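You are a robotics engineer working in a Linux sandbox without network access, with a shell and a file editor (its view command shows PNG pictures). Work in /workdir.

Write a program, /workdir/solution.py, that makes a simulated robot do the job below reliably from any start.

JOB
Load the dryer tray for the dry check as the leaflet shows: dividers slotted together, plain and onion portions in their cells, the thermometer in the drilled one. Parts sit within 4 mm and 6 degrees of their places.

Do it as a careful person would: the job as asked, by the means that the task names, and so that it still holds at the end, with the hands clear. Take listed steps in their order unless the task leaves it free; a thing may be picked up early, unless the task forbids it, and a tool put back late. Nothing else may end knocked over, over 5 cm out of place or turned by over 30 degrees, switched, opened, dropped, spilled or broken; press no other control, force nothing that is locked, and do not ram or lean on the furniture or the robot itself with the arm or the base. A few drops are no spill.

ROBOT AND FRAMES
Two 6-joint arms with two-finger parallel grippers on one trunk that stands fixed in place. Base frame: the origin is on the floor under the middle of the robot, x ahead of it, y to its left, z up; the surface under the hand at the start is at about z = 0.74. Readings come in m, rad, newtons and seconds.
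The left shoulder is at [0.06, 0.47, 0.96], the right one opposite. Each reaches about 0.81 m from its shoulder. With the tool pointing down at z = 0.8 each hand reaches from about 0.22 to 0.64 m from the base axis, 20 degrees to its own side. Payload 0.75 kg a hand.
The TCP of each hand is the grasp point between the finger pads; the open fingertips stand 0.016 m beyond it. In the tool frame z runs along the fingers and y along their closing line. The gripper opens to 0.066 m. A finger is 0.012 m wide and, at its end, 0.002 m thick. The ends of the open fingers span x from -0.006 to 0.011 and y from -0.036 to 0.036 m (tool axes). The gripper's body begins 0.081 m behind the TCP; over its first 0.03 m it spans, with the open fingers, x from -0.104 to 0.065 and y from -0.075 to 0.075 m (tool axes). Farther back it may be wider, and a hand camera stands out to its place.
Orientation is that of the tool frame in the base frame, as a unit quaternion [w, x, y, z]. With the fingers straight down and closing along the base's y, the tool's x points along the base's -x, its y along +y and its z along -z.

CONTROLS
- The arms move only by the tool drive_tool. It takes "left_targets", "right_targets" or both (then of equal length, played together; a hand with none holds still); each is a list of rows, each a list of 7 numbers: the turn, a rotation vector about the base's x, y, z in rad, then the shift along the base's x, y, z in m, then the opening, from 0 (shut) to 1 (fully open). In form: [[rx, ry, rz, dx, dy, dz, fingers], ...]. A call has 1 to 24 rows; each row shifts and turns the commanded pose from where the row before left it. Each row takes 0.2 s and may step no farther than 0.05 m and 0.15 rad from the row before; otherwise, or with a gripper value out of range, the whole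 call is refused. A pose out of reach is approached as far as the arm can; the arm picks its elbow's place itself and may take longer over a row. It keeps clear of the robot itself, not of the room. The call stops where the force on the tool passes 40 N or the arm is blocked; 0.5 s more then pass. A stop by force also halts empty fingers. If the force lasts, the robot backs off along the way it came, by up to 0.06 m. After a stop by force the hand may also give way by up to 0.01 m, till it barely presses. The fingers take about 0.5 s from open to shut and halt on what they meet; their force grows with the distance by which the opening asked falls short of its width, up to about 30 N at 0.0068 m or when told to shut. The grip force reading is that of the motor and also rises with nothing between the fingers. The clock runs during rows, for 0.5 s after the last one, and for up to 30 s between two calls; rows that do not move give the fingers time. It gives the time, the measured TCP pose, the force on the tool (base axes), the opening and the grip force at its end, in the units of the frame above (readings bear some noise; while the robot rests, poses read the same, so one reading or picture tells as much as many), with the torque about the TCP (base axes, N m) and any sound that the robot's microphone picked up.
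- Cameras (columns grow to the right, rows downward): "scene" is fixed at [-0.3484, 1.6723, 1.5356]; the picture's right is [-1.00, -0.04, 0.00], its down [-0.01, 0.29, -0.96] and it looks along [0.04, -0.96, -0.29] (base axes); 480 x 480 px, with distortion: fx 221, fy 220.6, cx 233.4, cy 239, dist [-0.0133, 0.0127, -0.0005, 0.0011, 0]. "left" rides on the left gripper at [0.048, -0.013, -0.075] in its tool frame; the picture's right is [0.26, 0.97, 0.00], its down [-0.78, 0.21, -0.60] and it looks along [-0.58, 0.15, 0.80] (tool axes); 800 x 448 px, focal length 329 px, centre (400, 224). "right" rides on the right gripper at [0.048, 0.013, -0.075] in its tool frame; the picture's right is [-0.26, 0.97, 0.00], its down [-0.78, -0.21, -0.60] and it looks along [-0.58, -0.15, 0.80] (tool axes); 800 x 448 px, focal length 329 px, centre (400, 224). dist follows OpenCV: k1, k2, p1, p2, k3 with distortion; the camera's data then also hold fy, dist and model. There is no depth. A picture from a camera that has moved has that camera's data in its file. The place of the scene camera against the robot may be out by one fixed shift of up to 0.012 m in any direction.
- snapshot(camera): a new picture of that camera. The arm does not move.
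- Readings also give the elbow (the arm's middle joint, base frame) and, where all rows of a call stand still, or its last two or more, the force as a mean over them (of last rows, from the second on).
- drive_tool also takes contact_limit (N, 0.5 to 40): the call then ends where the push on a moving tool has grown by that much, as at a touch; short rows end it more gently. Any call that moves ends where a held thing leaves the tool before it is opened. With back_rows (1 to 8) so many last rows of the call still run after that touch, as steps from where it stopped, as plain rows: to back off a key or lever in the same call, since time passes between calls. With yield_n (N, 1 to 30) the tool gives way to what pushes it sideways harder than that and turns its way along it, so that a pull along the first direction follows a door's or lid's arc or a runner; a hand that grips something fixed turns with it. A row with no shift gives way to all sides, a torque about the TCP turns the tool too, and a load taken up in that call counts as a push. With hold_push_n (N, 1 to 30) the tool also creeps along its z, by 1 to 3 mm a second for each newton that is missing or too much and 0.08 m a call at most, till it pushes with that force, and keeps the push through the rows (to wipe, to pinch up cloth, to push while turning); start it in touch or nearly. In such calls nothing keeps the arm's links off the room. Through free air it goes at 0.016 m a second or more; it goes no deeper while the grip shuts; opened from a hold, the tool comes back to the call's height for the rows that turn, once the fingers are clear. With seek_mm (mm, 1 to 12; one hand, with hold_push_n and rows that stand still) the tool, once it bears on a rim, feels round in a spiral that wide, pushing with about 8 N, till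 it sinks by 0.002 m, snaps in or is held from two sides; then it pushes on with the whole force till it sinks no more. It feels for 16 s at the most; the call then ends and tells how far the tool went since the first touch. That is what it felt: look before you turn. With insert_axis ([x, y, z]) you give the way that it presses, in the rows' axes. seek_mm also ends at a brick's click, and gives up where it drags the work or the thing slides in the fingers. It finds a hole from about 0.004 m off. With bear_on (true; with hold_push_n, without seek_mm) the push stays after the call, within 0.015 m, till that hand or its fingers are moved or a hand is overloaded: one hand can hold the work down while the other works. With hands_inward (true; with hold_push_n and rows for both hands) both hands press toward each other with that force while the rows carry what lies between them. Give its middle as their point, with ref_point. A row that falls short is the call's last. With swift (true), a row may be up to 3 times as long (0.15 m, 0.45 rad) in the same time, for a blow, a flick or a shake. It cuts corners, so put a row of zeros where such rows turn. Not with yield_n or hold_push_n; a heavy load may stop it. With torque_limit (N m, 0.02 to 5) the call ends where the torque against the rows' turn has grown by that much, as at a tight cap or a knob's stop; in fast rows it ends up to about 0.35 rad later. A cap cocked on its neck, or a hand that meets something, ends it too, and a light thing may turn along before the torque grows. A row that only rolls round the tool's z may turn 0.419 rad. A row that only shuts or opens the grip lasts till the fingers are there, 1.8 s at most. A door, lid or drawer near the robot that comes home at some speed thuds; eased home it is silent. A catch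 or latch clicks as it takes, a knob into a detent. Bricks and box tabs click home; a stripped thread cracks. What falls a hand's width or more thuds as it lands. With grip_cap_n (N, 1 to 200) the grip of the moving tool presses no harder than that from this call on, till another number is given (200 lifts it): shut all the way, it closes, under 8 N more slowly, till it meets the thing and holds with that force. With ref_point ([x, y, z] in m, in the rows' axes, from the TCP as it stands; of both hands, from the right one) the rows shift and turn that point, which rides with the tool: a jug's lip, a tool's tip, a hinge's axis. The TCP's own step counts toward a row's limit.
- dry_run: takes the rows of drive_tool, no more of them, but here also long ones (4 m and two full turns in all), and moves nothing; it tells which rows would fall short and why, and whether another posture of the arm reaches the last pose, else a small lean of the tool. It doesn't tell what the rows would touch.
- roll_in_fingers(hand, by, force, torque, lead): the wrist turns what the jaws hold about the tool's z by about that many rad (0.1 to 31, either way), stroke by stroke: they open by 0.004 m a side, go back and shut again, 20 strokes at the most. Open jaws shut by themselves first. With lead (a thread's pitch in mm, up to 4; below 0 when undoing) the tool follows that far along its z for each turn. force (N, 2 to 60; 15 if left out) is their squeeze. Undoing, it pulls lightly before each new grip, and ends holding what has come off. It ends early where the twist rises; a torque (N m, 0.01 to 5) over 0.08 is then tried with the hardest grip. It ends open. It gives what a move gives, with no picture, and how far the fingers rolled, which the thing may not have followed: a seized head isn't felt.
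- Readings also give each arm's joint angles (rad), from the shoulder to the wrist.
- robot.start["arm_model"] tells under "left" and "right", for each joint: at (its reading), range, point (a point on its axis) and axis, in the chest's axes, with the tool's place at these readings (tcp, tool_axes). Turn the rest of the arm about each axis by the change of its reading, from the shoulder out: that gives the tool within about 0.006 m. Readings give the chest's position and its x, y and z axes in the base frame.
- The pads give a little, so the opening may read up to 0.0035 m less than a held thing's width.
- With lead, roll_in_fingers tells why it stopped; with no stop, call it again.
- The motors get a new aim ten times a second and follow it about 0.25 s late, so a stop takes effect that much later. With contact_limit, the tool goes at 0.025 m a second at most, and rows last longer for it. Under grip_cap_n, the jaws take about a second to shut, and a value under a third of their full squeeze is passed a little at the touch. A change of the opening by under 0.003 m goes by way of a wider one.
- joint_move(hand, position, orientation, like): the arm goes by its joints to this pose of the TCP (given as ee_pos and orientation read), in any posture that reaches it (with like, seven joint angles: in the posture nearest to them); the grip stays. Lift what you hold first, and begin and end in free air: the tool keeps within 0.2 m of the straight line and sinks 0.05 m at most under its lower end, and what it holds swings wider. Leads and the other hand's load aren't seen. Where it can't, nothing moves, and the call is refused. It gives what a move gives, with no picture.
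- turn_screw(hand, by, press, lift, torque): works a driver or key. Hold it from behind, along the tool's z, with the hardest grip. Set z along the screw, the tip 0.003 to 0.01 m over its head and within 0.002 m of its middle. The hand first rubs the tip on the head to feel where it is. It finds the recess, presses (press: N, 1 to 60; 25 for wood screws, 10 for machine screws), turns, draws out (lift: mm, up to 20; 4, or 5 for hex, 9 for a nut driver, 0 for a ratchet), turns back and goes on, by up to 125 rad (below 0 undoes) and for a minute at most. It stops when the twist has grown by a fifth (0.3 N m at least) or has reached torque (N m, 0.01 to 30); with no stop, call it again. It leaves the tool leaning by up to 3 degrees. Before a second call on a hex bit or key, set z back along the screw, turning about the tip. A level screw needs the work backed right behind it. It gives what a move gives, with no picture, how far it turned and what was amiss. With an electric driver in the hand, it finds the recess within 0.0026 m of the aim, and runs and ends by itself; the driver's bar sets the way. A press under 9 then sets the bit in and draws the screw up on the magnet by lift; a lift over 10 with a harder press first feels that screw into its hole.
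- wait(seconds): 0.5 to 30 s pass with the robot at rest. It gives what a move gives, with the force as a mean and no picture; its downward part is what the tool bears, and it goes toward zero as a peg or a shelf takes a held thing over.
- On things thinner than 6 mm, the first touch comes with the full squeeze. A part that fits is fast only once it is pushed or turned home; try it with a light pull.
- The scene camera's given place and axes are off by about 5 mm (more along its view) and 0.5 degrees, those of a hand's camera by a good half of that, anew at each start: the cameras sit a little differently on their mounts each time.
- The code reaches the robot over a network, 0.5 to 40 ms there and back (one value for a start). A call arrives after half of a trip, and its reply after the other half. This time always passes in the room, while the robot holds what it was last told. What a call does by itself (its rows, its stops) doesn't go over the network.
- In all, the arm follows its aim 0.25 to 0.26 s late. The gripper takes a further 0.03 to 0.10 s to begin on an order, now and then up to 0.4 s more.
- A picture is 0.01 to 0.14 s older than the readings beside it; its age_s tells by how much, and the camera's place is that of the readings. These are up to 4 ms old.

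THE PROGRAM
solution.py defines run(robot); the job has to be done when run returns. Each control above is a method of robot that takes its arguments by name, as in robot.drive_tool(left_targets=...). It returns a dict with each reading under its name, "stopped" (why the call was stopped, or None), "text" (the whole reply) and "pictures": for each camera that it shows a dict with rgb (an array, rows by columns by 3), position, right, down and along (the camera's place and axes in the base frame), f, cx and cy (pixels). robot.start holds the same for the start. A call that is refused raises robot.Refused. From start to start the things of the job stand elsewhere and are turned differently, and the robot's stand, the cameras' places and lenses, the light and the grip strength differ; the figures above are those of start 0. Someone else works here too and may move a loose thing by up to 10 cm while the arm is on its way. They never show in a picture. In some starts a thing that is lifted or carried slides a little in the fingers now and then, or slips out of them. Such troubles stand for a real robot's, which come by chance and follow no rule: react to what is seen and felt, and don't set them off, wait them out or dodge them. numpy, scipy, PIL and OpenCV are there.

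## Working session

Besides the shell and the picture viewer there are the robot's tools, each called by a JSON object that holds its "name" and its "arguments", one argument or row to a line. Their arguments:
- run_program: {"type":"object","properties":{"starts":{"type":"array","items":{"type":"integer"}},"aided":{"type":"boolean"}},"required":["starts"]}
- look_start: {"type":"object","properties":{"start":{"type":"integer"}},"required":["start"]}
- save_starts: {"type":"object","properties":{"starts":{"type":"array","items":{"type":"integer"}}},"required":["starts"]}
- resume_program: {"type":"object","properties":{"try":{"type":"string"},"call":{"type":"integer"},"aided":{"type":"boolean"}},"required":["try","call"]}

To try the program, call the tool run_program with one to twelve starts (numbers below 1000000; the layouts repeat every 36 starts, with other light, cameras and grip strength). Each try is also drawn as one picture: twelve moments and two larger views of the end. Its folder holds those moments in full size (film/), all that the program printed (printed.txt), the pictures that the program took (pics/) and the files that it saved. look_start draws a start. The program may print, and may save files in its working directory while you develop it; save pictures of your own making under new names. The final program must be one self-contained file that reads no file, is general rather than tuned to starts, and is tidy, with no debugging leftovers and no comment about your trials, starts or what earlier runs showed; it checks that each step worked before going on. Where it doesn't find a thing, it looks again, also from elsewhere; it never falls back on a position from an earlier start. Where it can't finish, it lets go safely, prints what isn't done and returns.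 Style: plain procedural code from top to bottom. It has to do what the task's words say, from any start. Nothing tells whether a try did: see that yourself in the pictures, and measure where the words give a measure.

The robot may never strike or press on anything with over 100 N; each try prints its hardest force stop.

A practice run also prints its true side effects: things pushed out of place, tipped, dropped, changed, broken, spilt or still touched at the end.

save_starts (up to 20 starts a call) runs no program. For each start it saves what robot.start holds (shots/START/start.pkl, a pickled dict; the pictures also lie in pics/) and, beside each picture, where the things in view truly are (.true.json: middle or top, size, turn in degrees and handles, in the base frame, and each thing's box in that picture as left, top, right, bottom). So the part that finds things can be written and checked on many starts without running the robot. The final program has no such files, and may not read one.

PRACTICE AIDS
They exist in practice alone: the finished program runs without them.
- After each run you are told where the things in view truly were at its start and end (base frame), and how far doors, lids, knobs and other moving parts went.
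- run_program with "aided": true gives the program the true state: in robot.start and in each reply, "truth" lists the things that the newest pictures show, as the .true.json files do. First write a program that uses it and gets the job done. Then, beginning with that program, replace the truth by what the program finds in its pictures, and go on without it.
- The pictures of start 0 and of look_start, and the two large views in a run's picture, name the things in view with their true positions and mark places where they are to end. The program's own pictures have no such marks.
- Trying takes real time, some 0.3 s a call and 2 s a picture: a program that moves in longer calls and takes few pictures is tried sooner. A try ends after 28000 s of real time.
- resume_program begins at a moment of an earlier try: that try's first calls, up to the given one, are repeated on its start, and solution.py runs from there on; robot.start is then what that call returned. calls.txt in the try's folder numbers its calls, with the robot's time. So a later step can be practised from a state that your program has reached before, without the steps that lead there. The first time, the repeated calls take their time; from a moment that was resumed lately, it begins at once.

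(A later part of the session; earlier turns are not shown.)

```bash
cd /workdir/src && cat k_job.py m_run.py
```

```text
# ------------------------------------------------------------------ loading the tray

def cells(*spots):
    """Places for portions in the tray's frame, whose x runs to the robot's right and whose y away from it."""
    return [shift(column * PITCH, row * 0.0468, 0.0035) for column, row in spots]


STEPS = {"long": [shift(z=0.0005)],
         "cross": [flat(x, 0, 0.0005, np.pi / 2) for x in NOTCHES[[2, 1, 3, 0]]],
         "plain": cells((-1, 1), (-1, -1), (-2, 1), (-2, -1)),
         "onion": cells((0, 1), (0, -1), (1, 1), (1, -1), (2, 1)),
         "drilled": cells((2, -1))}
AIMED = {"long": 0.0018, "cross": 0.0026, "plain": 0.0026, "onion": 0.0026, "drilled": 0.002}
ACCEPTED, ALLOWED = 0.0032, 0.0035
PORTIONS = ("plain", "onion", "drilled")
NEAREST_TRAY, EASY, HARD, MOST_HANDLING = 0.44, 3.0, 5.0, 6
HOLE_PLAY, HOLE_LEVER, MOST_LEAN = 0.0009, 0.0212, np.radians(5.1)


def lies_at(thing, pose, tolerance=None):
    """Whether a thing lies at a pose, either way round."""
    local, tolerance = inverse(pose) @ thing.pose, tolerance or thing.tolerance
    angle = np.arccos(min(abs(local[0, 0]), 1))
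    return (np.linalg.norm(local[:3, 3]) < tolerance and local[2, 2] > 0.995
            and angle < tolerance / (0.15 if thing.name == "long" else 0.04))


def open_places(w, sort):
    """The places for a sort of thing that are not filled, and the things of that sort that are in none."""
    goals = [w.tray.pose @ place for place in STEPS[sort]]
    things = [thing for thing in w.things if thing.sort == sort]
    return ([goal for goal in goals if not any(lies_at(thing, goal) for thing in things)],
            [thing for thing in things if not any(lies_at(thing, goal) for goal in goals)])


def next_step(w):
    """The sort of thing in the leaflet's first step that is not done."""
    return next((sort for sort in STEPS if open_places(w, sort)[0]), None)


def free_way(w, direction):
    """How far the tray can slide toward the robot (-1) or away from it (1), and the thing that stops it."""
    stops, half = [(np.inf, None)], w.tray.kind.size / 2
    for thing in w.things[2:]:
        along, across, _ = body_points(thing, inverse(w.tray.pose) @ thing.pose).T
        if not thing.in_tray and max(along.min(), -along.max()) < half[0] + 0.006 and across.mean() * direction > 0:
            stops.append(((across * direction).min() - half[1] - 0.02, thing))
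    return min(stops, key=lambda stop: stop[0])


def slide_tray(w, goal):
    w.subject = w.tray
    plan = plan_move(w, w.tray, w.tray.pose, goal)
    if plan is None:
        raise Trouble("the tray's rim is out of reach")
    slide(w, plan)


def free_spots(w, thing, near=None):
    """Level spots where a thing can be put: the nearest to a point first or, without one, beside the tray's way."""
    if thing.name == "long":
        return [w.tray.pose @ shift(0, y, 0.0005) for y in (-0.04, -0.06)]
    around = obstacles(surroundings(w) + boxes_of(other for other in w.things[1:] if other is not thing))
    spots, full_turn = [], 2 * np.pi if thing.name == "thermometer" else np.pi
    for x, y, yaw in itertools.product(np.arange(-0.15, 0.16, 0.025), np.arange(-0.545, 0.55, 0.025),
                                       np.arange(0, full_turn, np.pi / 4)):
        pose = resting(w, thing.name, *(w.board.pose[:2, 3] + (x, y)), yaw)
        level = pose[2, 2] > 0.9999
        if thing.name == "thermometer":
            pose = pose @ frame(thing.pose[:3, :3], (0, 0, dial_height(np.arccos(thing.pose[2, 2])) - STEM_END))
        points = body_points(thing, pose)
        aside = near is not None or np.abs(points[:, 1] - w.tray.pose[1, 3]).min() > 0.275
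        if level and aside and clearance(around, points) > 0.015:
            spots.append(pose)
    return sorted(spots, key=lambda pose: np.linalg.norm(pose[:2, 3] - (thing.pose[:2, 3] if near is None else near)))


def move_on(w, thing, spots, leads_on=lambda spot: True):
    """Carry a thing to the first of these spots that it can be taken to and that leads on. Returns whether one does."""
    if thing.handled > MOST_HANDLING or not plan_move(w, thing, thing.pose):
        return False
    for limit, spot in itertools.product((EASY, 25), spots[:60]):
        plan = plan_move(w, thing, thing.pose, spot, limit)
        if plan and leads_on(spot):
            w.subject = thing
            carry(w, plan, w.tray if over_tray(w, *spot[:2, 3]) else w.board)
            return True
    return False


def put_aside(w, thing):
    if not move_on(w, thing, free_spots(w, thing)):
        raise Trouble(f"the {thing.name} is in the way")


def load(w, plan):
    """Take a thing to its place in the tray. A cross divider goes by the notch that the long one has there."""
    thing = w.subject = plan.thing
    long = next(other for other in w.things if other.name == "long")
    if thing.in_tray and abs(thing.pose[2, 3] - plan.end[2, 3]) < 0.002 and lies_at(thing, plan.end, 0.015):
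        start = inverse(w.tray.pose) @ thing.pose
        slide(w, plan)
        for other in w.things:
            if thing is long and other.name == "cross" and other.in_tray:
                moved = long.pose @ inverse(w.tray.pose @ start) @ other.pose
                other.pose = resting(w, "cross", *moved[:2, 3], yaw_of(moved))
                other.inspected, other.tolerance = False, ROUGHLY
    elif thing.name == "cross":
        level = w.tray.pose @ about(2, np.pi * (long.pose[:3, 0] @ w.tray.pose[:3, 0] < 0)) @ STEPS["long"][0]
        plan.end = long.pose @ inverse(level) @ plan.end
        carry(w, plan, long)
    else:
        carry(w, plan, w.tray)


def allow_for_notches(w):
    """Bring the measured places of dividers that are slotted together within the play of their notches."""
    long, offsets = the(w, "long"), []
    for thing, notch in itertools.product(w.things, NOTCHES):
        if thing.name == "cross" and long and lies_at(thing, long.pose @ flat(notch, 0, 0, np.pi / 2), ROUGHLY):
            along, across, _ = place_of(inverse(long.pose), thing.pose[:3, 3])
            thing.pose = shift(*long.pose[:3, 1] * (np.clip(across, -0.0012, 0.0012) - across)) @ thing.pose
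            offsets.append(along - notch)
    if len(offsets) > 1:
        long.pose = long.pose @ shift(np.mean(offsets) - np.clip(np.mean(offsets), -0.0008, 0.0008))


def set_tolerances(w):
    """What was set down since the last measuring has to lie close to its place. Once portions lie between the
    dividers, there is no room to grip the cross ones, and they are shifted by way of the long one."""
    filled = any(thing.name == "portion" and thing.in_tray for thing in w.things)
    for thing in w.things:
        if filled and thing.name == "cross":
            thing.tolerance = 0.0045
        elif thing.sort in AIMED:
            fresh = thing.tolerance == ROUGHLY and (thing.name == "portion" or not filled)
            thing.tolerance = min(AIMED[thing.sort] + 0.0003 * thing.handled, ACCEPTED) if fresh else ALLOWED
    long = the(w, "long")
    close = [any(lies_at(thing, w.tray.pose @ place, ACCEPTED) for place in STEPS[thing.name])
             for thing in w.things if thing.name in STEPS]
    if filled and long and long.handled < MOST_HANDLING and not all(close):
        long.tolerance = 0.001


def inspect(w):
    """Measure all that lies in the tray."""
    w.subject = None
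    views = survey(w, 0)
    for thing in w.things:
        if thing.name in COUNTS and thing.in_tray and not thing.inspected and not well_shown(views, thing):
            views += look_around(w, thing.pose[:3, 3])
    take_stock(w, views)
    allow_for_notches(w)
    set_tolerances(w)
    for thing in w.things:
        thing.inspected = True
    note(w, "inspect", views)


def bring_nearer(w, things, goal):
    """Put one of the things where a hand can take it on to the goal, or turn one that no hand can grip."""
    empty = [cell for sort in PORTIONS if things[0].name == "portion" for cell in open_places(w, sort)[0]]
    for thing in things:
        if move_on(w, thing, empty + free_spots(w, thing), lambda spot: plan_move(w, thing, spot, goal)):
            return
    for thing in things:
        push = thing.name == "portion" and not thing.in_tray and plan_push(w, thing)
        if push:
            w.subject = thing
            push_round(w, push)
            return
    w.subject = min(things, key=lambda thing: thing.seen)
    raise Trouble(f"no {things[0].sort} one can be brought to its place")


def advance(w, sort):
    """Bring one thing to its place or, failing that, do something that makes it possible."""
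    goals, things = open_places(w, sort)
    if not things:
        w.subject = min((thing for thing in w.things if thing.name == "portion"), key=lambda thing: thing.sighting)
        raise Trouble(f"no {sort} one is left")
    strays = [thing for thing in things if thing.in_tray]
    goal = goals[0]
    if strays:
        things = strays[:1]
        goal = next((goal for goal in goals if lies_at(things[0], goal, 0.03)), goal)
    plans = [plan_move(w, thing, thing.pose, goal) for thing in things]
    plan = min(filter(None, plans), key=lambda plan: plan.cost - 10 * plan.thing.pose[0, 3], default=None)
    gap, blocker = free_way(w, -1)
    wanted = w.tray.pose[0, 3] - NEAREST_TRAY
    note(w, "plan", sort, plan, gap, wanted)
    cost = plan.cost if plan else np.inf
    if cost > EASY and min(gap, wanted) > 0.02:
        slide_tray(w, shift(-min(gap, wanted)) @ w.tray.pose)
    elif cost > HARD and gap < -0.005 and blocker.sort == sort and free_way(w, 1)[0] > 0.005 - gap:
        slide_tray(w, shift(0.005 - gap) @ w.tray.pose)
    elif cost > HARD and wanted > 0.02 and blocker.name == "portion" and move_on(w, blocker, free_spots(w, blocker)):
        return
    elif plan:
        load(w, plan)
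    elif not (wanted > 0.02 and move_on(w, blocker, free_spots(w, blocker))):
        bring_nearer(w, things, goal)


def see_standing(w, drilled, thing):
    """Look at a thermometer that was put in the hole from all round. Returns whether it stands there."""
    seat = shift(*place_of(drilled.pose, (0, 0, SEATED)))
    if thing is None or np.linalg.norm(thing.pose[:3, 3] - seat[:3, 3]) > 0.03:
        return False
    views = look_around(w, seat[:3, 3], 1.0, 0.17)
    refit(w, views, drilled, STILL)
    thing.pose = seat = shift(*place_of(drilled.pose, (0, 0, SEATED)))
    refit(w, views, thing, STANDING)
    note(w, "found", thing, step_between(seat, thing.pose))
    return thing.seen > 0.28


def upright(drilled, thing):
    """Whether the thermometer is fully down and leans little, going by its axis and by its dial's place over the hole."""
    offset = thing.pose[:3, 3] - drilled.pose[:3, 3]
    leans = np.arccos(min(thing.pose[2, 2], 1)), (np.linalg.norm(offset[:2]) - HOLE_PLAY) / HOLE_LEVER
    return offset[2] < SEATED + 0.002 and np.mean(leans) < MOST_LEAN


def seat_again(w, drilled, thing):
    plan = plan_entry(w, thing, drilled)
    thing.pose = nudged(plan.end, np.r_[thing.pose[:3, 3] - plan.end[:3, 3], np.cross(plan.end[:3, 2], thing.pose[:3, 2])])
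    touch(w, drilled)
    carry(w, plan, drilled)


def stand_thermometer(w):
    """Bring the thermometer a step nearer to standing upright in the drilled portion, or see that it does."""
    drilled, thing, w.subject = the(w, "drilled"), the(w, "thermometer"), None
    if see_standing(w, drilled, thing):
        w.finished = upright(drilled, thing)
        if not w.finished:
            seat_again(w, drilled, thing)
        return
    thing = seek_thermometer(w)
    offer, entry = plan_offer(w, thing, thing.pose), plan_entry(w, thing, drilled)
    note(w, "offer", offer and offer.cost, entry and entry.cost)
    if offer:
        touch(w, drilled)
        carry(w, offer, drilled, entry)
    elif not move_on(w, thing, free_spots(w, thing, (w.tray.pose[0, 3] - 0.18, np.clip(thing.pose[1, 3], 0, 0.35))),
                     lambda spot: plan_offer(w, thing, spot)):
        raise Trouble("the thermometer is out of reach")


def recover(w):
    """After a trouble: let go, and find the thing again that was being handled."""
    withdraw(w)
    thing, w.subject, w.troubled, w.finished = w.subject, None, False, False
    if thing is None or thing.name == "thermometer":
        return
    if thing is w.tray:
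        w.surveys += 1
        views = survey(w, w.surveys)
        refit(w, views, w.tray, LYING, (0.015, 0.008, 0.004, 0.002, 0.001))
        if w.tray.seen < 0.45:
            move_to(w, w.tray, find_tray(w, views).pose)
            refit(w, views, w.tray, LYING, (0.015, 0.008, 0.004, 0.002, 0.001))
        take_stock(w, views)
    else:
        find_again(w, thing)


# ------------------------------------------------------------------ the job

MOST_STEPS, MOST_TROUBLES, MOST_ALIKE = 200, 25, 8


def get_bearings(w):
    """Survey the table, calibrate the arms, and find the things."""
    views = survey(w, w.surveys)
    w.surveys += 1
    calibrate(w, views)
    take_stock(w, views)
    w.home = w.tray.pose
    find_again(w)
    find_thermometer(w, odd_spots(w, views, 3))


def tray_astray(w):
    """Whether the tray stands off the place where it was found; the more tries, the more is let pass."""
    corners = CORNERS * w.tray.kind.size
    return np.abs(place_of(w.tray.pose, corners) - place_of(w.home, corners))[:, :2].max() > 0.001 * (1 + w.returns)


def return_tray(w):
    gap, blocker = free_way(w, 1)
    if blocker and gap + 0.015 < w.home[0, 3] - w.tray.pose[0, 3]:
        put_aside(w, blocker)
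    else:
        w.returns += 1
        slide_tray(w, w.home)


def work(w):
    """Do the next thing that the job needs."""
    if w.troubled:
        return recover(w)
    if w.home is None:
        return get_bearings(w)
    if missing(w):
        return find_again(w)
    sort = next_step(w)
    unchecked = {thing.name for thing in w.things if thing.name in COUNTS and thing.in_tray and not thing.inspected}
    if unchecked and sort is None or unchecked - {"portion"} and sort not in COUNTS:
        return inspect(w)
    if sort:
        return advance(w, sort)
    if tray_astray(w):
        return return_tray(w)
    return stand_thermometer(w)


def left_undone(w):
    if w.home is None:
        return ["everything, as the tray was not found"]
    undone = [f"{len(open_places(w, sort)[0])} {sort} {'divider' if sort in COUNTS else 'portion'}(s) not in place"
              for sort in STEPS if open_places(w, sort)[0]]
    return undone + ["the tray not back in its place"] * bool(tray_astray(w)) + ["the thermometer not seen standing in its hole"]


def run(robot):
    if RESUME:  # dev
        robot.start = _pickle.load(open(RESUME.rsplit("/", 1)[0] + "/log.pkl", "rb"))[0][2]  # dev
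    w = SimpleNamespace(robot=robot, arms={hand: new_arm(hand, robot.start) for hand in HANDS}, things=[], home=None,
                        subject=None, surveys=0, returns=0, troubled=False, finished=False)
    if RESUME:  # dev
        w = resume(robot, RESUME)  # dev
    troubles = []
    for _ in range(MOST_STEPS):
        checkpoint(w)  # dev
        try:
            work(w)
        except (Trouble, robot.Refused) as trouble:
            print("Trouble:", trouble)
            note(w, "TROUBLE", str(trouble))
            w.troubled = True
            troubles.append(str(trouble))
        if w.finished or len(troubles) >= MOST_TROUBLES or max(map(troubles.count, troubles), default=0) >= MOST_ALIKE:
            break
    try:
        withdraw(w)
        if not w.finished and w.home is not None and tray_astray(w):
            return_tray(w)
        park_others(w, [])
        go_to(w, {hand: shift(y=-0.28 * arm.side, z=0.04) @ parking(arm) for hand, arm in w.arms.items()})
    except (Trouble, robot.Refused) as trouble:
        print("The hands are not parked:", trouble)
    print("The tray is loaded." if w.finished else "Not done: " + "; ".join(left_undone(w)) + ".")
```

```bash
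cd /workdir && cat src/ef_thermo.py && cat lint.py ed.py ev.py fin.py nt.sh; ls runs | tail -20; df -h . | tail -1
```

```text
# ------------------------------------------------------------------ finding the thermometer

DIAL_RADIUS, DIAL_HALF, STEM_RADIUS, STEM_END = 0.0144, 0.0045, 0.0013, 0.0365


def clear_of_known(w, view, others=()):
    """A mask of the pixels that show neither the fingers, nor a known thing, nor the board's edge, nor other boxes."""
    mask, camera, parts = clear_of_fingers(view), camera_in(view), np.linspace(0, 1, 9)
    rim = [block(0.9, 0.001, 0.008, y=y) for y in (-0.1875, 0.1875)] + [block(0.001, 0.375, 0.008, x=x)
                                                                        for x in (-0.45, 0.45)]
    boxes = [*others, *((w.board.pose, edge) for edge in rim)]
    boxes += [(pose_in(w, view, thing), solid) for thing in w.things[1:] if thing.name != "thermometer"
              for solid in thing.kind.solids]
    for pose, (low, high) in boxes:
        points = low - 0.002 + np.array(list(itertools.product(parts, parts, (0, 1)))) * (high - low + 0.004)
        pixels, depths = pixels_of(view.arm, camera, place_of(pose, points))
        if (depths > 0.02).sum() > 2:
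            cv2.fillConvexPoly(mask, cv2.convexHull(np.int32(pixels[depths > 0.02])), 0)
    return cv2.erode(mask, np.ones((3, 3), np.uint8))


def edge_field(view, blur):
    """Each pixel's edge as a vector: its length up to one for strength, its angle twice the edge's."""
    logs = cv2.GaussianBlur(np.log(np.float32(view.rgb) + 12), (0, 0), blur)
    x, y = cv2.Sobel(logs, -1, 1, 0) / 8, cv2.Sobel(logs, -1, 0, 1) / 8
    field = np.dstack([(x * x - y * y).sum(axis=2), (2 * x * y).sum(axis=2)])
    slope = np.sqrt(np.linalg.norm(field, axis=2, keepdims=True)) + 1e-6
    return field / (slope * (slope + np.float32(0.06 / blur)))


def thermometer_outline(eye, middles, axes):
    """For many poses: points on the dial's and the stem's edges, their directions, and which are visible."""
    sight = eye - middles
    above = (sight * axes).sum(axis=1)[:, None]
    toward = unit(sight - above * axes + 1e-9)
    middles, axes, toward = middles[:, None], axes[:, None], toward[:, None]
    across = np.cross(axes, toward)
    angles = np.linspace(0, 2 * np.pi, 14, endpoint=False)[:, None]
    out, tangent = np.cos(angles) * toward + np.sin(angles) * across, np.cos(angles) * across - np.sin(angles) * toward
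    depths = np.linspace(DIAL_HALF + 0.003, STEM_END - 0.003, 8)
    aside = np.linalg.norm(sight - above * axes[:, 0], axis=1)[:, None]
    shown = (above < 0) | ((depths - DIAL_HALF) * aside > DIAL_RADIUS * (above + depths))
    parts = []
    for side in (-1, 1):
        parts += [(middles + side * DIAL_HALF * axes + DIAL_RADIUS * out, tangent,
                   (side * above > DIAL_HALF) | (np.cos(angles.T) * aside > DIAL_RADIUS)),
                  (middles - depths[:, None] * axes + side * STEM_RADIUS * across, axes.repeat(8, axis=1), shown),
                  (middles + side * DIAL_RADIUS * across + [[-0.002], [0.002]] * axes, axes.repeat(2, axis=1),
                   (aside > np.abs(above) / 2).repeat(2, axis=1))]
    return [np.concatenate(part, axis=1) for part in zip(*parts)]


def edge_match(view, field, middles, axes):
    """How well the picture's edges bear out each of many poses of the thermometer, and how much of it is in view."""
    camera = inverse(camera_in(view))
    points, directions, visible = thermometer_outline(np.zeros(3), place_of(camera, middles), axes @ camera[:3, :3].T)
    slopes = points[..., :2] / np.maximum(points[..., 2:], 0.01)
    x, y = np.moveaxis(unit(directions[..., :2] - slopes * directions[..., 2:] + 1e-9), -1, 0)
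    edges = sample(field, view.arm.centre + view.arm.focal * slopes)
    match = edges[..., 0] * (y * y - x * x) - edges[..., 1] * 2 * x * y
    return (visible * match).mean(axis=1), (visible * edges.any(axis=2)).mean(axis=1)


def match_thermometer(views, masks, middles, axes, restrain):
    """Breed the best of many guesses at the dial's middle and axis; `restrain` mends them and gives their costs.

    Returns the best one's score, the share of its edges in view that match, and its pose.
    """
    chance = np.random.default_rng(0)
    for blur, spreads in ((1.8, (0.002, 0.0015)), (1.3, (0.0012, 0.0009, 0.0006)), (0.9, (0.0004, 0.0002, 0.0001))):
        fields = [edge_field(view, blur) * (mask[..., None] > 0) for view, mask in zip(views, masks)]
        for spread in spreads:
            costs = restrain(middles, axes)
            scores, shown = np.mean([edge_match(*pair, middles, axes) for pair in zip(views, fields)], axis=0)
            best = np.argsort(costs - scores)[:10 + int(40000 * spread)]
            parents = chance.choice(best, 800)
            middles = np.r_[middles[best], middles[parents] + chance.normal(0, spread, (800, 3))]
            axes = np.r_[axes[best], unit(axes[parents] + chance.normal(0, 50 * spread, (800, 3)))]
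    pose = flat(*middles[0], np.arctan2(axes[0, 1], axes[0, 0])) @ about(1, np.arccos(np.clip(axes[0, 2], -1, 1)))
    return scores[best[0]], scores[best[0]] / (shown[best[0]] + 0.05), pose


def match_again(w, views, thing, doubt):
    """Update the thermometer near where it is thought to be; the doubt is along its holder's axes."""
    holder = np.eye(4) if thing.hand is None else tool_pose(w.arms[thing.hand])
    expected, chance = holder @ thing.pose, np.random.default_rng(0)
    middle, axis, inward = expected[:3, 3], expected[:3, 2], holder[:3, :3]

    def restrain(middles, axes):
        steps = np.clip(np.c_[(middles - middle) @ inward, np.cross(axis, axes) @ inward] / doubt, -3, 3)
        middles[:] = middle + (steps * doubt)[:, :3] @ inward.T
        axes[:] = unit(axis + np.cross((steps * doubt)[:, 3:] @ inward.T, axis))
        return 0.004 * (steps**2).sum(axis=1)

    guesses = chance.normal(0, 1.3 * doubt, (5000, 6))
    _, thing.seen, pose = match_thermometer(views, [clear_of_fingers(view) for view in views], middle + guesses[:, :3] @ inward.T,
                                            unit(axis + np.cross(guesses[:, 3:] @ inward.T, axis)), restrain)
    step = np.r_[pose[:3, 3] - middle, np.cross(axis, pose[:3, 2])]
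    thing.pose, thing.ends_seen = inverse(holder) @ nudged(expected, step), 1.0
    w.measured = [SimpleNamespace(view=view, thermometer=True) for view in views]  # dev


def dial_height(tilt):
    """How high the dial's middle is over the surface that it rests on."""
    return DIAL_RADIUS * np.sin(tilt) + DIAL_HALF * np.abs(np.cos(tilt))


def match_lying(w, views, masks, spot, reach):
    """Match a thermometer that lies near a spot: flat on its face, on its side, or propped on an edge."""
    def rest(middles, axes, least, most):
        """Keep the tilts between two bounds, and the dials' lowest points near the surface under them."""
        tilts = np.clip(np.arccos(axes[:, 2]), *np.radians([least, most]))
        axes[:] = np.c_[np.sin(tilts)[:, None] * unit(axes[:, :2]), np.cos(tilts)]
        beyond = (np.abs(place_of(inverse(w.board.pose), middles)[:, :2]) - w.board.kind.size[:2] / 2).max(axis=1)
        floor = np.clip(middles[:, 2] - dial_height(tilts), np.where(beyond < -DIAL_RADIUS, BOARD_TOP, TABLE_TOP) - 0.001,
                        np.where(beyond < DIAL_RADIUS, BOARD_TOP, TABLE_TOP) + 0.001 + heap)
        middles[:, 2] = floor + dial_height(tilts)
        return 0

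    chance, results, heap = np.random.default_rng(0), [], 0.025 * over_tray(w, *spot[:2])
    for least, most, count, favour in ((179.9, 180, 1500, 1.1), (45, 110, 9000, 1.0), (110, 175, 4000, 0.9)):
        tilts, yaws = np.radians(chance.uniform(least, most, count)), chance.uniform(0, 2 * np.pi, count)
        middles = spot + chance.uniform((-reach, -reach, -0.016), (reach, reach, 0.009 + heap), (count, 3))
        axes = np.c_[np.sin(tilts) * np.cos(yaws), np.sin(tilts) * np.sin(yaws), np.cos(tilts)]
        score, share, pose = match_thermometer(views, masks, middles, axes, lambda m, a: rest(m, a, least, most))
        results.append((favour * score, share, pose))
    w.results = results  # dev
    return max(results, key=lambda result: result[0])


def centre_on_hole(view, portion):
    """Shift a picture's camera so that the drilled portion's hole lies where it shows. Returns whether it shows."""
    grid = np.stack(np.meshgrid(*[np.arange(-0.018, 0.0181, 0.0005)] * 2, [0.011]), axis=-1)[:, :, 0]
    pixels = pixels_of(view.arm, camera_in(view), place_of(portion.pose, grid.reshape(-1, 3)))[0].reshape(73, 73, 2)
    red, free = sample(view.rgb, pixels)[..., 0], sample(clear_of_fingers(view), pixels) > 250
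    if free.mean() < 0.5:
        return False
    dark = np.float32(ramp(red / np.median(red[free]), 0.5, 0.3)) * free
    spot = grid[cv2.minMaxLoc(cv2.GaussianBlur(dark, (0, 0), 7))[3][::-1]]
    near = np.linalg.norm(grid - spot, axis=2) < 0.008
    if (dark * near).sum() < 200 or free[near].mean() < 0.9:
        return False
    view.slack[:2] -= portion.pose[:2, :2] @ np.average(grid[near], axis=0, weights=dark[near])[:2]
    return True


def odd_spots(w, views, count):
    """The spots with the most edges that nothing known explains, or where something covers a loaded portion."""
    strengths = [255 * ramp(np.linalg.norm(edge_field(view, 1.2), axis=2), 0.15, 0.45) for view in views]
    masks = [clear_of_known(w, view, surroundings(w)) for view in views]
    plan = np.nan_to_num(plan_view(views, strengths, masks, BOARD_TOP + 0.004))
    plan *= area_of(plan, shift(0.1) @ w.board.pose, np.array([1.17, 0.59, 0]))
    covered = np.nan_to_num(1 - colour_plan(views, "brown", TRAY_FLOOR + 0.024))
    for thing in w.things:
        if thing.name == "portion" and thing.in_tray:
            plan += covered * area_of(plan, thing.pose, thing.kind.size - 0.012)
    plan = cv2.GaussianBlur(plan, (0, 0), 0.009 / CELL)
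    spots = []
    for _ in range(count):
        cell = cv2.minMaxLoc(plan)[3]
        cv2.circle(plan, cell, int(0.04 / CELL), 0, -1)
        spots.append(np.r_[WORK_AREA[0] + CELL * np.array(cell), BOARD_TOP + 0.008])
    return spots


def best_views(views, point, count):
    return sorted(views, key=lambda view: -sight_quality(view, point))[:count]


def sight_quality(view, point):
    """How well a picture shows a point: more for near and steep, zero if it is out of sight."""
    camera = camera_in(view)
    pixels, depths = pixels_of(view.arm, camera, point + 0.012 * CORNERS * (2, 2, 0))
    sight = camera[:3, 3] - point
    shown = (sample(clear_of_fingers(view), pixels) > 250) & (depths > 0.03)
    return shown.mean() ** 2 * sight[2] / np.linalg.norm(sight) ** 3


# undefined / unused names
import ast,builtins,sys,symtable
src=open(sys.argv[1] if len(sys.argv)>1 else 'solution.py').read();top=symtable.symtable(src,'s','exec')
defined={s.get_name() for s in top.get_symbols() if s.is_assigned() or s.is_imported() or s.is_namespace()};used={s.get_name() for s in top.get_symbols() if s.is_referenced()}
def walk(t):
    free=set()
    for c in t.get_children(): free|=walk(c)
    for s in t.get_symbols():
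        n=s.get_name()
        if s.is_global() and s.is_referenced():
            used.add(n)
            if n not in defined and not hasattr(builtins,n): print('UNDEFINED',n,'in',t.get_name())
        if s.is_free(): free.add(n)
        if t is not top and s.is_local() and not s.is_referenced() and n not in free and n not in('_','.0'): print('unused',n,'in',t.get_name())
    return free
walk(top);print('unused globals',sorted(defined-used))
def sub(path,a,b,cnt=1):
    path='/workdir/src/'+path if not path.startswith('/') else path
    s=open(path).read()
    assert a in s,(path,a)
    open(path,'w').write(s.replace(a,b) if cnt==0 else s.replace(a,b,cnt))
def fn(path,name,new):
    "replace a whole top-level def"
    import re
    path='/workdir/src/'+path
    s=open(path).read()
    m=re.search(r'^def '+name+r'\(.*?(?=^\S|\Z)',s,re.S|re.M)
    m=re.search(r'^def '+name+r'\([^\n]*\n(?:(?:[ \t][^\n]*)?\n)*',s,re.M)
    assert m,(path,name)
    open(path,'w').write(s[:m.start()]+(new.strip('\n')+'\n\n\n' if new.strip() else '')+s[m.end():])
# offsets of each portion through the inspections of a run
import sys,glob,collections
f=glob.glob(f'runs/{sys.argv[1]}*/notes.txt')[0];R=collections.defaultdict(list);N=[]
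for l in open(f):
    if 'inspect tray-home' in l: N.append(l.split()[0])
    elif l.startswith('   '):
        p=l.split();R[p[0][:3]+' '+p[1][:-2]+' '+p[2][:-2]].append((len(N),'%4.1f,%4.1f%s'%(float(p[4]),float(p[5]),'*' if 'BAD' in p else ' ') if len(sys.argv)<3 else ('%4.1f,%4.1f '%(float(p[-3]),float(p[-2])) if 'true' in p else ' '*10)))
print(' '*14,*['%10s'%n for n in N][:16])
for k,v in sorted(R.items()):
    d=dict(v);print('%-14s'%k,*[d.get(i+1,' '*10) for i in range(len(N))][:16])
# true errors at the last inspection
import glob,sys,numpy as np
for f in sorted(sum([glob.glob(f'runs/{a}*/notes.txt') for a in sys.argv[1:]],[])):
    L=open(f).read().split('\n');i=[k for k,l in enumerate(L) if ' inspect tray-home' in l]
    if not i: continue
    est=[];tr=[]
    for l in L[i[-1]+1:]:
        if not l.startswith('   '): break
        p=l.split();est.append((np.linalg.norm(np.array(p[4:6],float)),p[0]))
        if 'true' in p: tr.append((np.linalg.norm(np.array(p[-3:-1],float)),p[0]))
    print(f.split('/')[1],'inspections',len(i),'n',len(est),'est worst',*['%.1f %s'%x for x in sorted(est)[::-1][:2]],'| true worst',*['%.1f %s'%x for x in sorted(tr)[::-1][:3]],'| slides',sum(' slid ' in l and 'tray' not in l and 'slid to' not in l for l in L),'|',L[i[-1]].split('home')[1])
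#!/bin/sh
# compact notes
grep -v -E "checkpoint|aslant|level|^[0-9]+ (down|entry|shut|things)" runs/$1*/notes.txt | sed -e 's/ 0\.0/ 0/g; s/ -0\.0/ 0/g; s/est-true/e/; s/seen //; s/| true/|/' | cut -c1-140
044_start61
044_start62
044_start64
044_start65
044_start66
044_start69
045_start100
045_start101
045_start102
045_start103
045_start104
045_start105
045_start106
045_start107
045_start108
045_start109
045_start110
045_start111
046_start105
047_start105
/dev/vda        252G   12G   70G  14% /
```

```bash
cd /workdir && ls runs/047_start105 | grep -v -E "^(cp_|k_|m0)" ; ls runs/045_start100 | grep -v -E "^(cp_|k_|m0)"; cat runs/047_start105/printed.txt | head -20; python fin.py 045; cat start0/pics/000_scene.true.json 2>/dev/null | head -50; ls start0/pics shots/0 shots/0/pics
```

```text
calls.txt
film.png
log.pkl
m1005_0.jpg
m1039_0.jpg
m1039_1.jpg
m1054_0.jpg
m1054_1.jpg
m1062_0.jpg
m1062_1.jpg
m1062_2.jpg
m1066_0.jpg
m1078_0.jpg
m1078_1.jpg
m1123_0.jpg
m1123_1.jpg
m1138_0.jpg
m1138_1.jpg
m1143_0.jpg
m1153_0.jpg
m1187_0.jpg
m1187_1.jpg
m1202_0.jpg
m1202_1.jpg
m1210_0.jpg
m1210_1.jpg
m1210_2.jpg
m1214_0.jpg
m1226_0.jpg
m1226_1.jpg
m1270_0.jpg
m1282_0.jpg
m1317_0.jpg
m1328_0.jpg
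m1363_0.jpg
m1373_0.jpg
m1410_0.jpg
m1410_1.jpg
m1410_2.jpg
m1414_0.jpg
m1430_0.jpg
m1430_1.jpg
m1479_0.jpg
m1479_1.jpg
m1479_2.jpg
m1483_0.jpg
m1494_0.jpg
m1494_1.jpg
m1541_0.jpg
m1541_1.jpg
m1541_2.jpg
m1545_0.jpg
m1556_0.jpg
m1556_1.jpg
m1600_0.jpg
m1613_0.jpg
m1650_0.jpg
m1650_1.jpg
m1650_2.jpg
m1654_0.jpg
m1665_0.jpg
m1665_1.jpg
m1712_0.jpg
m1712_1.jpg
m1712_2.jpg
m1716_0.jpg
m1728_0.jpg
m1728_1.jpg
m1772_0.jpg
m1782_0.jpg
m1819_0.jpg
m1819_1.jpg
m1819_2.jpg
m1823_0.jpg
m1835_0.jpg
m1835_1.jpg
m1882_0.jpg
m1882_1.jpg
m1882_2.jpg
m1886_0.jpg
m1900_0.jpg
m1900_1.jpg
m1947_0.jpg
m1947_1.jpg
m1947_2.jpg
notes.txt
printed.txt
solution.py
calls.txt
film.png
log.pkl
notes.txt
printed.txt
solution.py
The tray is loaded.
calls 1949 pictures 613 real s 1955 cpu 322
045_start100 inspections 7 n 15 est worst 3.2 onion 1.9 onion | true worst 2.6 plain 2.3 onion 2.2 onion | slides 2 |  0.1 1.4 0.3 -0.0 -0.0 0.4 0.59
045_start101 inspections 5 n 15 est worst 2.6 cross 2.4 onion | true worst 3.0 cross 2.8 onion 2.7 cross | slides 2 |  -1.1 1.4 0.1 0.0 -0.0 0.0 0.61
045_start102 inspections 6 n 15 est worst 1.8 cross 1.7 cross | true worst 2.2 onion 1.4 plain 1.4 onion | slides 0 |  -0.5 0.1 0.4 0.0 0.0 0.3 0.58
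045_start103 inspections 10 n 15 est worst 2.6 onion 2.4 drilled | true worst 3.3 plain 3.3 drilled 1.4 plain | slides 1 |  0.8 -1.3 0.5 -0.0 0.0 -0.3 0.58
045_start104 inspections 5 n 15 est worst 2.5 long 2.3 plain | true worst 3.4 plain 3.0 plain 3.0 onion | slides 1 |  0.4 2.0 0.3 -0.0 -0.0 0.6 0.58
045_start105 inspections 4 n 15 est worst 3.4 cross 2.6 onion | true worst 4.0 cross 2.5 drilled 2.4 onion | slides 1 |  -0.1 0.0 0.1 -0.0 0.0 0.1 0.61
045_start106 inspections 3 n 15 est worst 2.5 onion 2.1 onion | true worst 2.4 onion 2.3 onion 2.1 onion | slides 0 |  -0.3 -0.8 0.1 -0.0 0.0 -0.1 0.61
045_start107 inspections 18 n 15 est worst 2.6 cross 2.4 drilled | true worst 3.4 drilled 3.1 cross 3.0 plain | slides 4 |  -0.8 -3.0 0.4 -0.0 -0.0 -0.3 0.61
045_start108 inspections 18 n 15 est worst 2.1 plain 1.9 onion | true worst 3.1 cross 2.9 onion 1.3 onion | slides 6 |  -0.2 0.7 0.6 -0.0 -0.0 0.5 0.60
045_start109 inspections 4 n 15 est worst 2.1 cross 2.0 drilled | true worst 1.8 plain 1.8 drilled 1.4 long | slides 0 |  -1.2 -1.1 0.3 -0.0 0.0 -0.1 0.59
045_start110 inspections 8 n 15 est worst 2.3 cross 2.2 plain | true worst 3.6 cross 2.5 onion 2.2 drilled | slides 2 |  0.4 -0.3 0.5 0.0 0.0 0.2 0.57
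045_start111 inspections 8 n 15 est worst 2.2 onion 2.1 onion | true worst 2.0 cross 2.0 onion 1.1 plain | slides 1 |  1.4 0.1 0.5 -0.0 -0.0 -0.0 0.63
shots/0:
pics
start.pkl

shots/0/pics:
000_left.json
000_left.png
000_left.true.json
000_right.json
000_right.png
000_right.true.json
000_scene.json
000_scene.png
000_scene.true.json

start0/pics:
000_left.json
000_left.png
000_right.json
000_right.png
000_scene.json
000_scene.png
```

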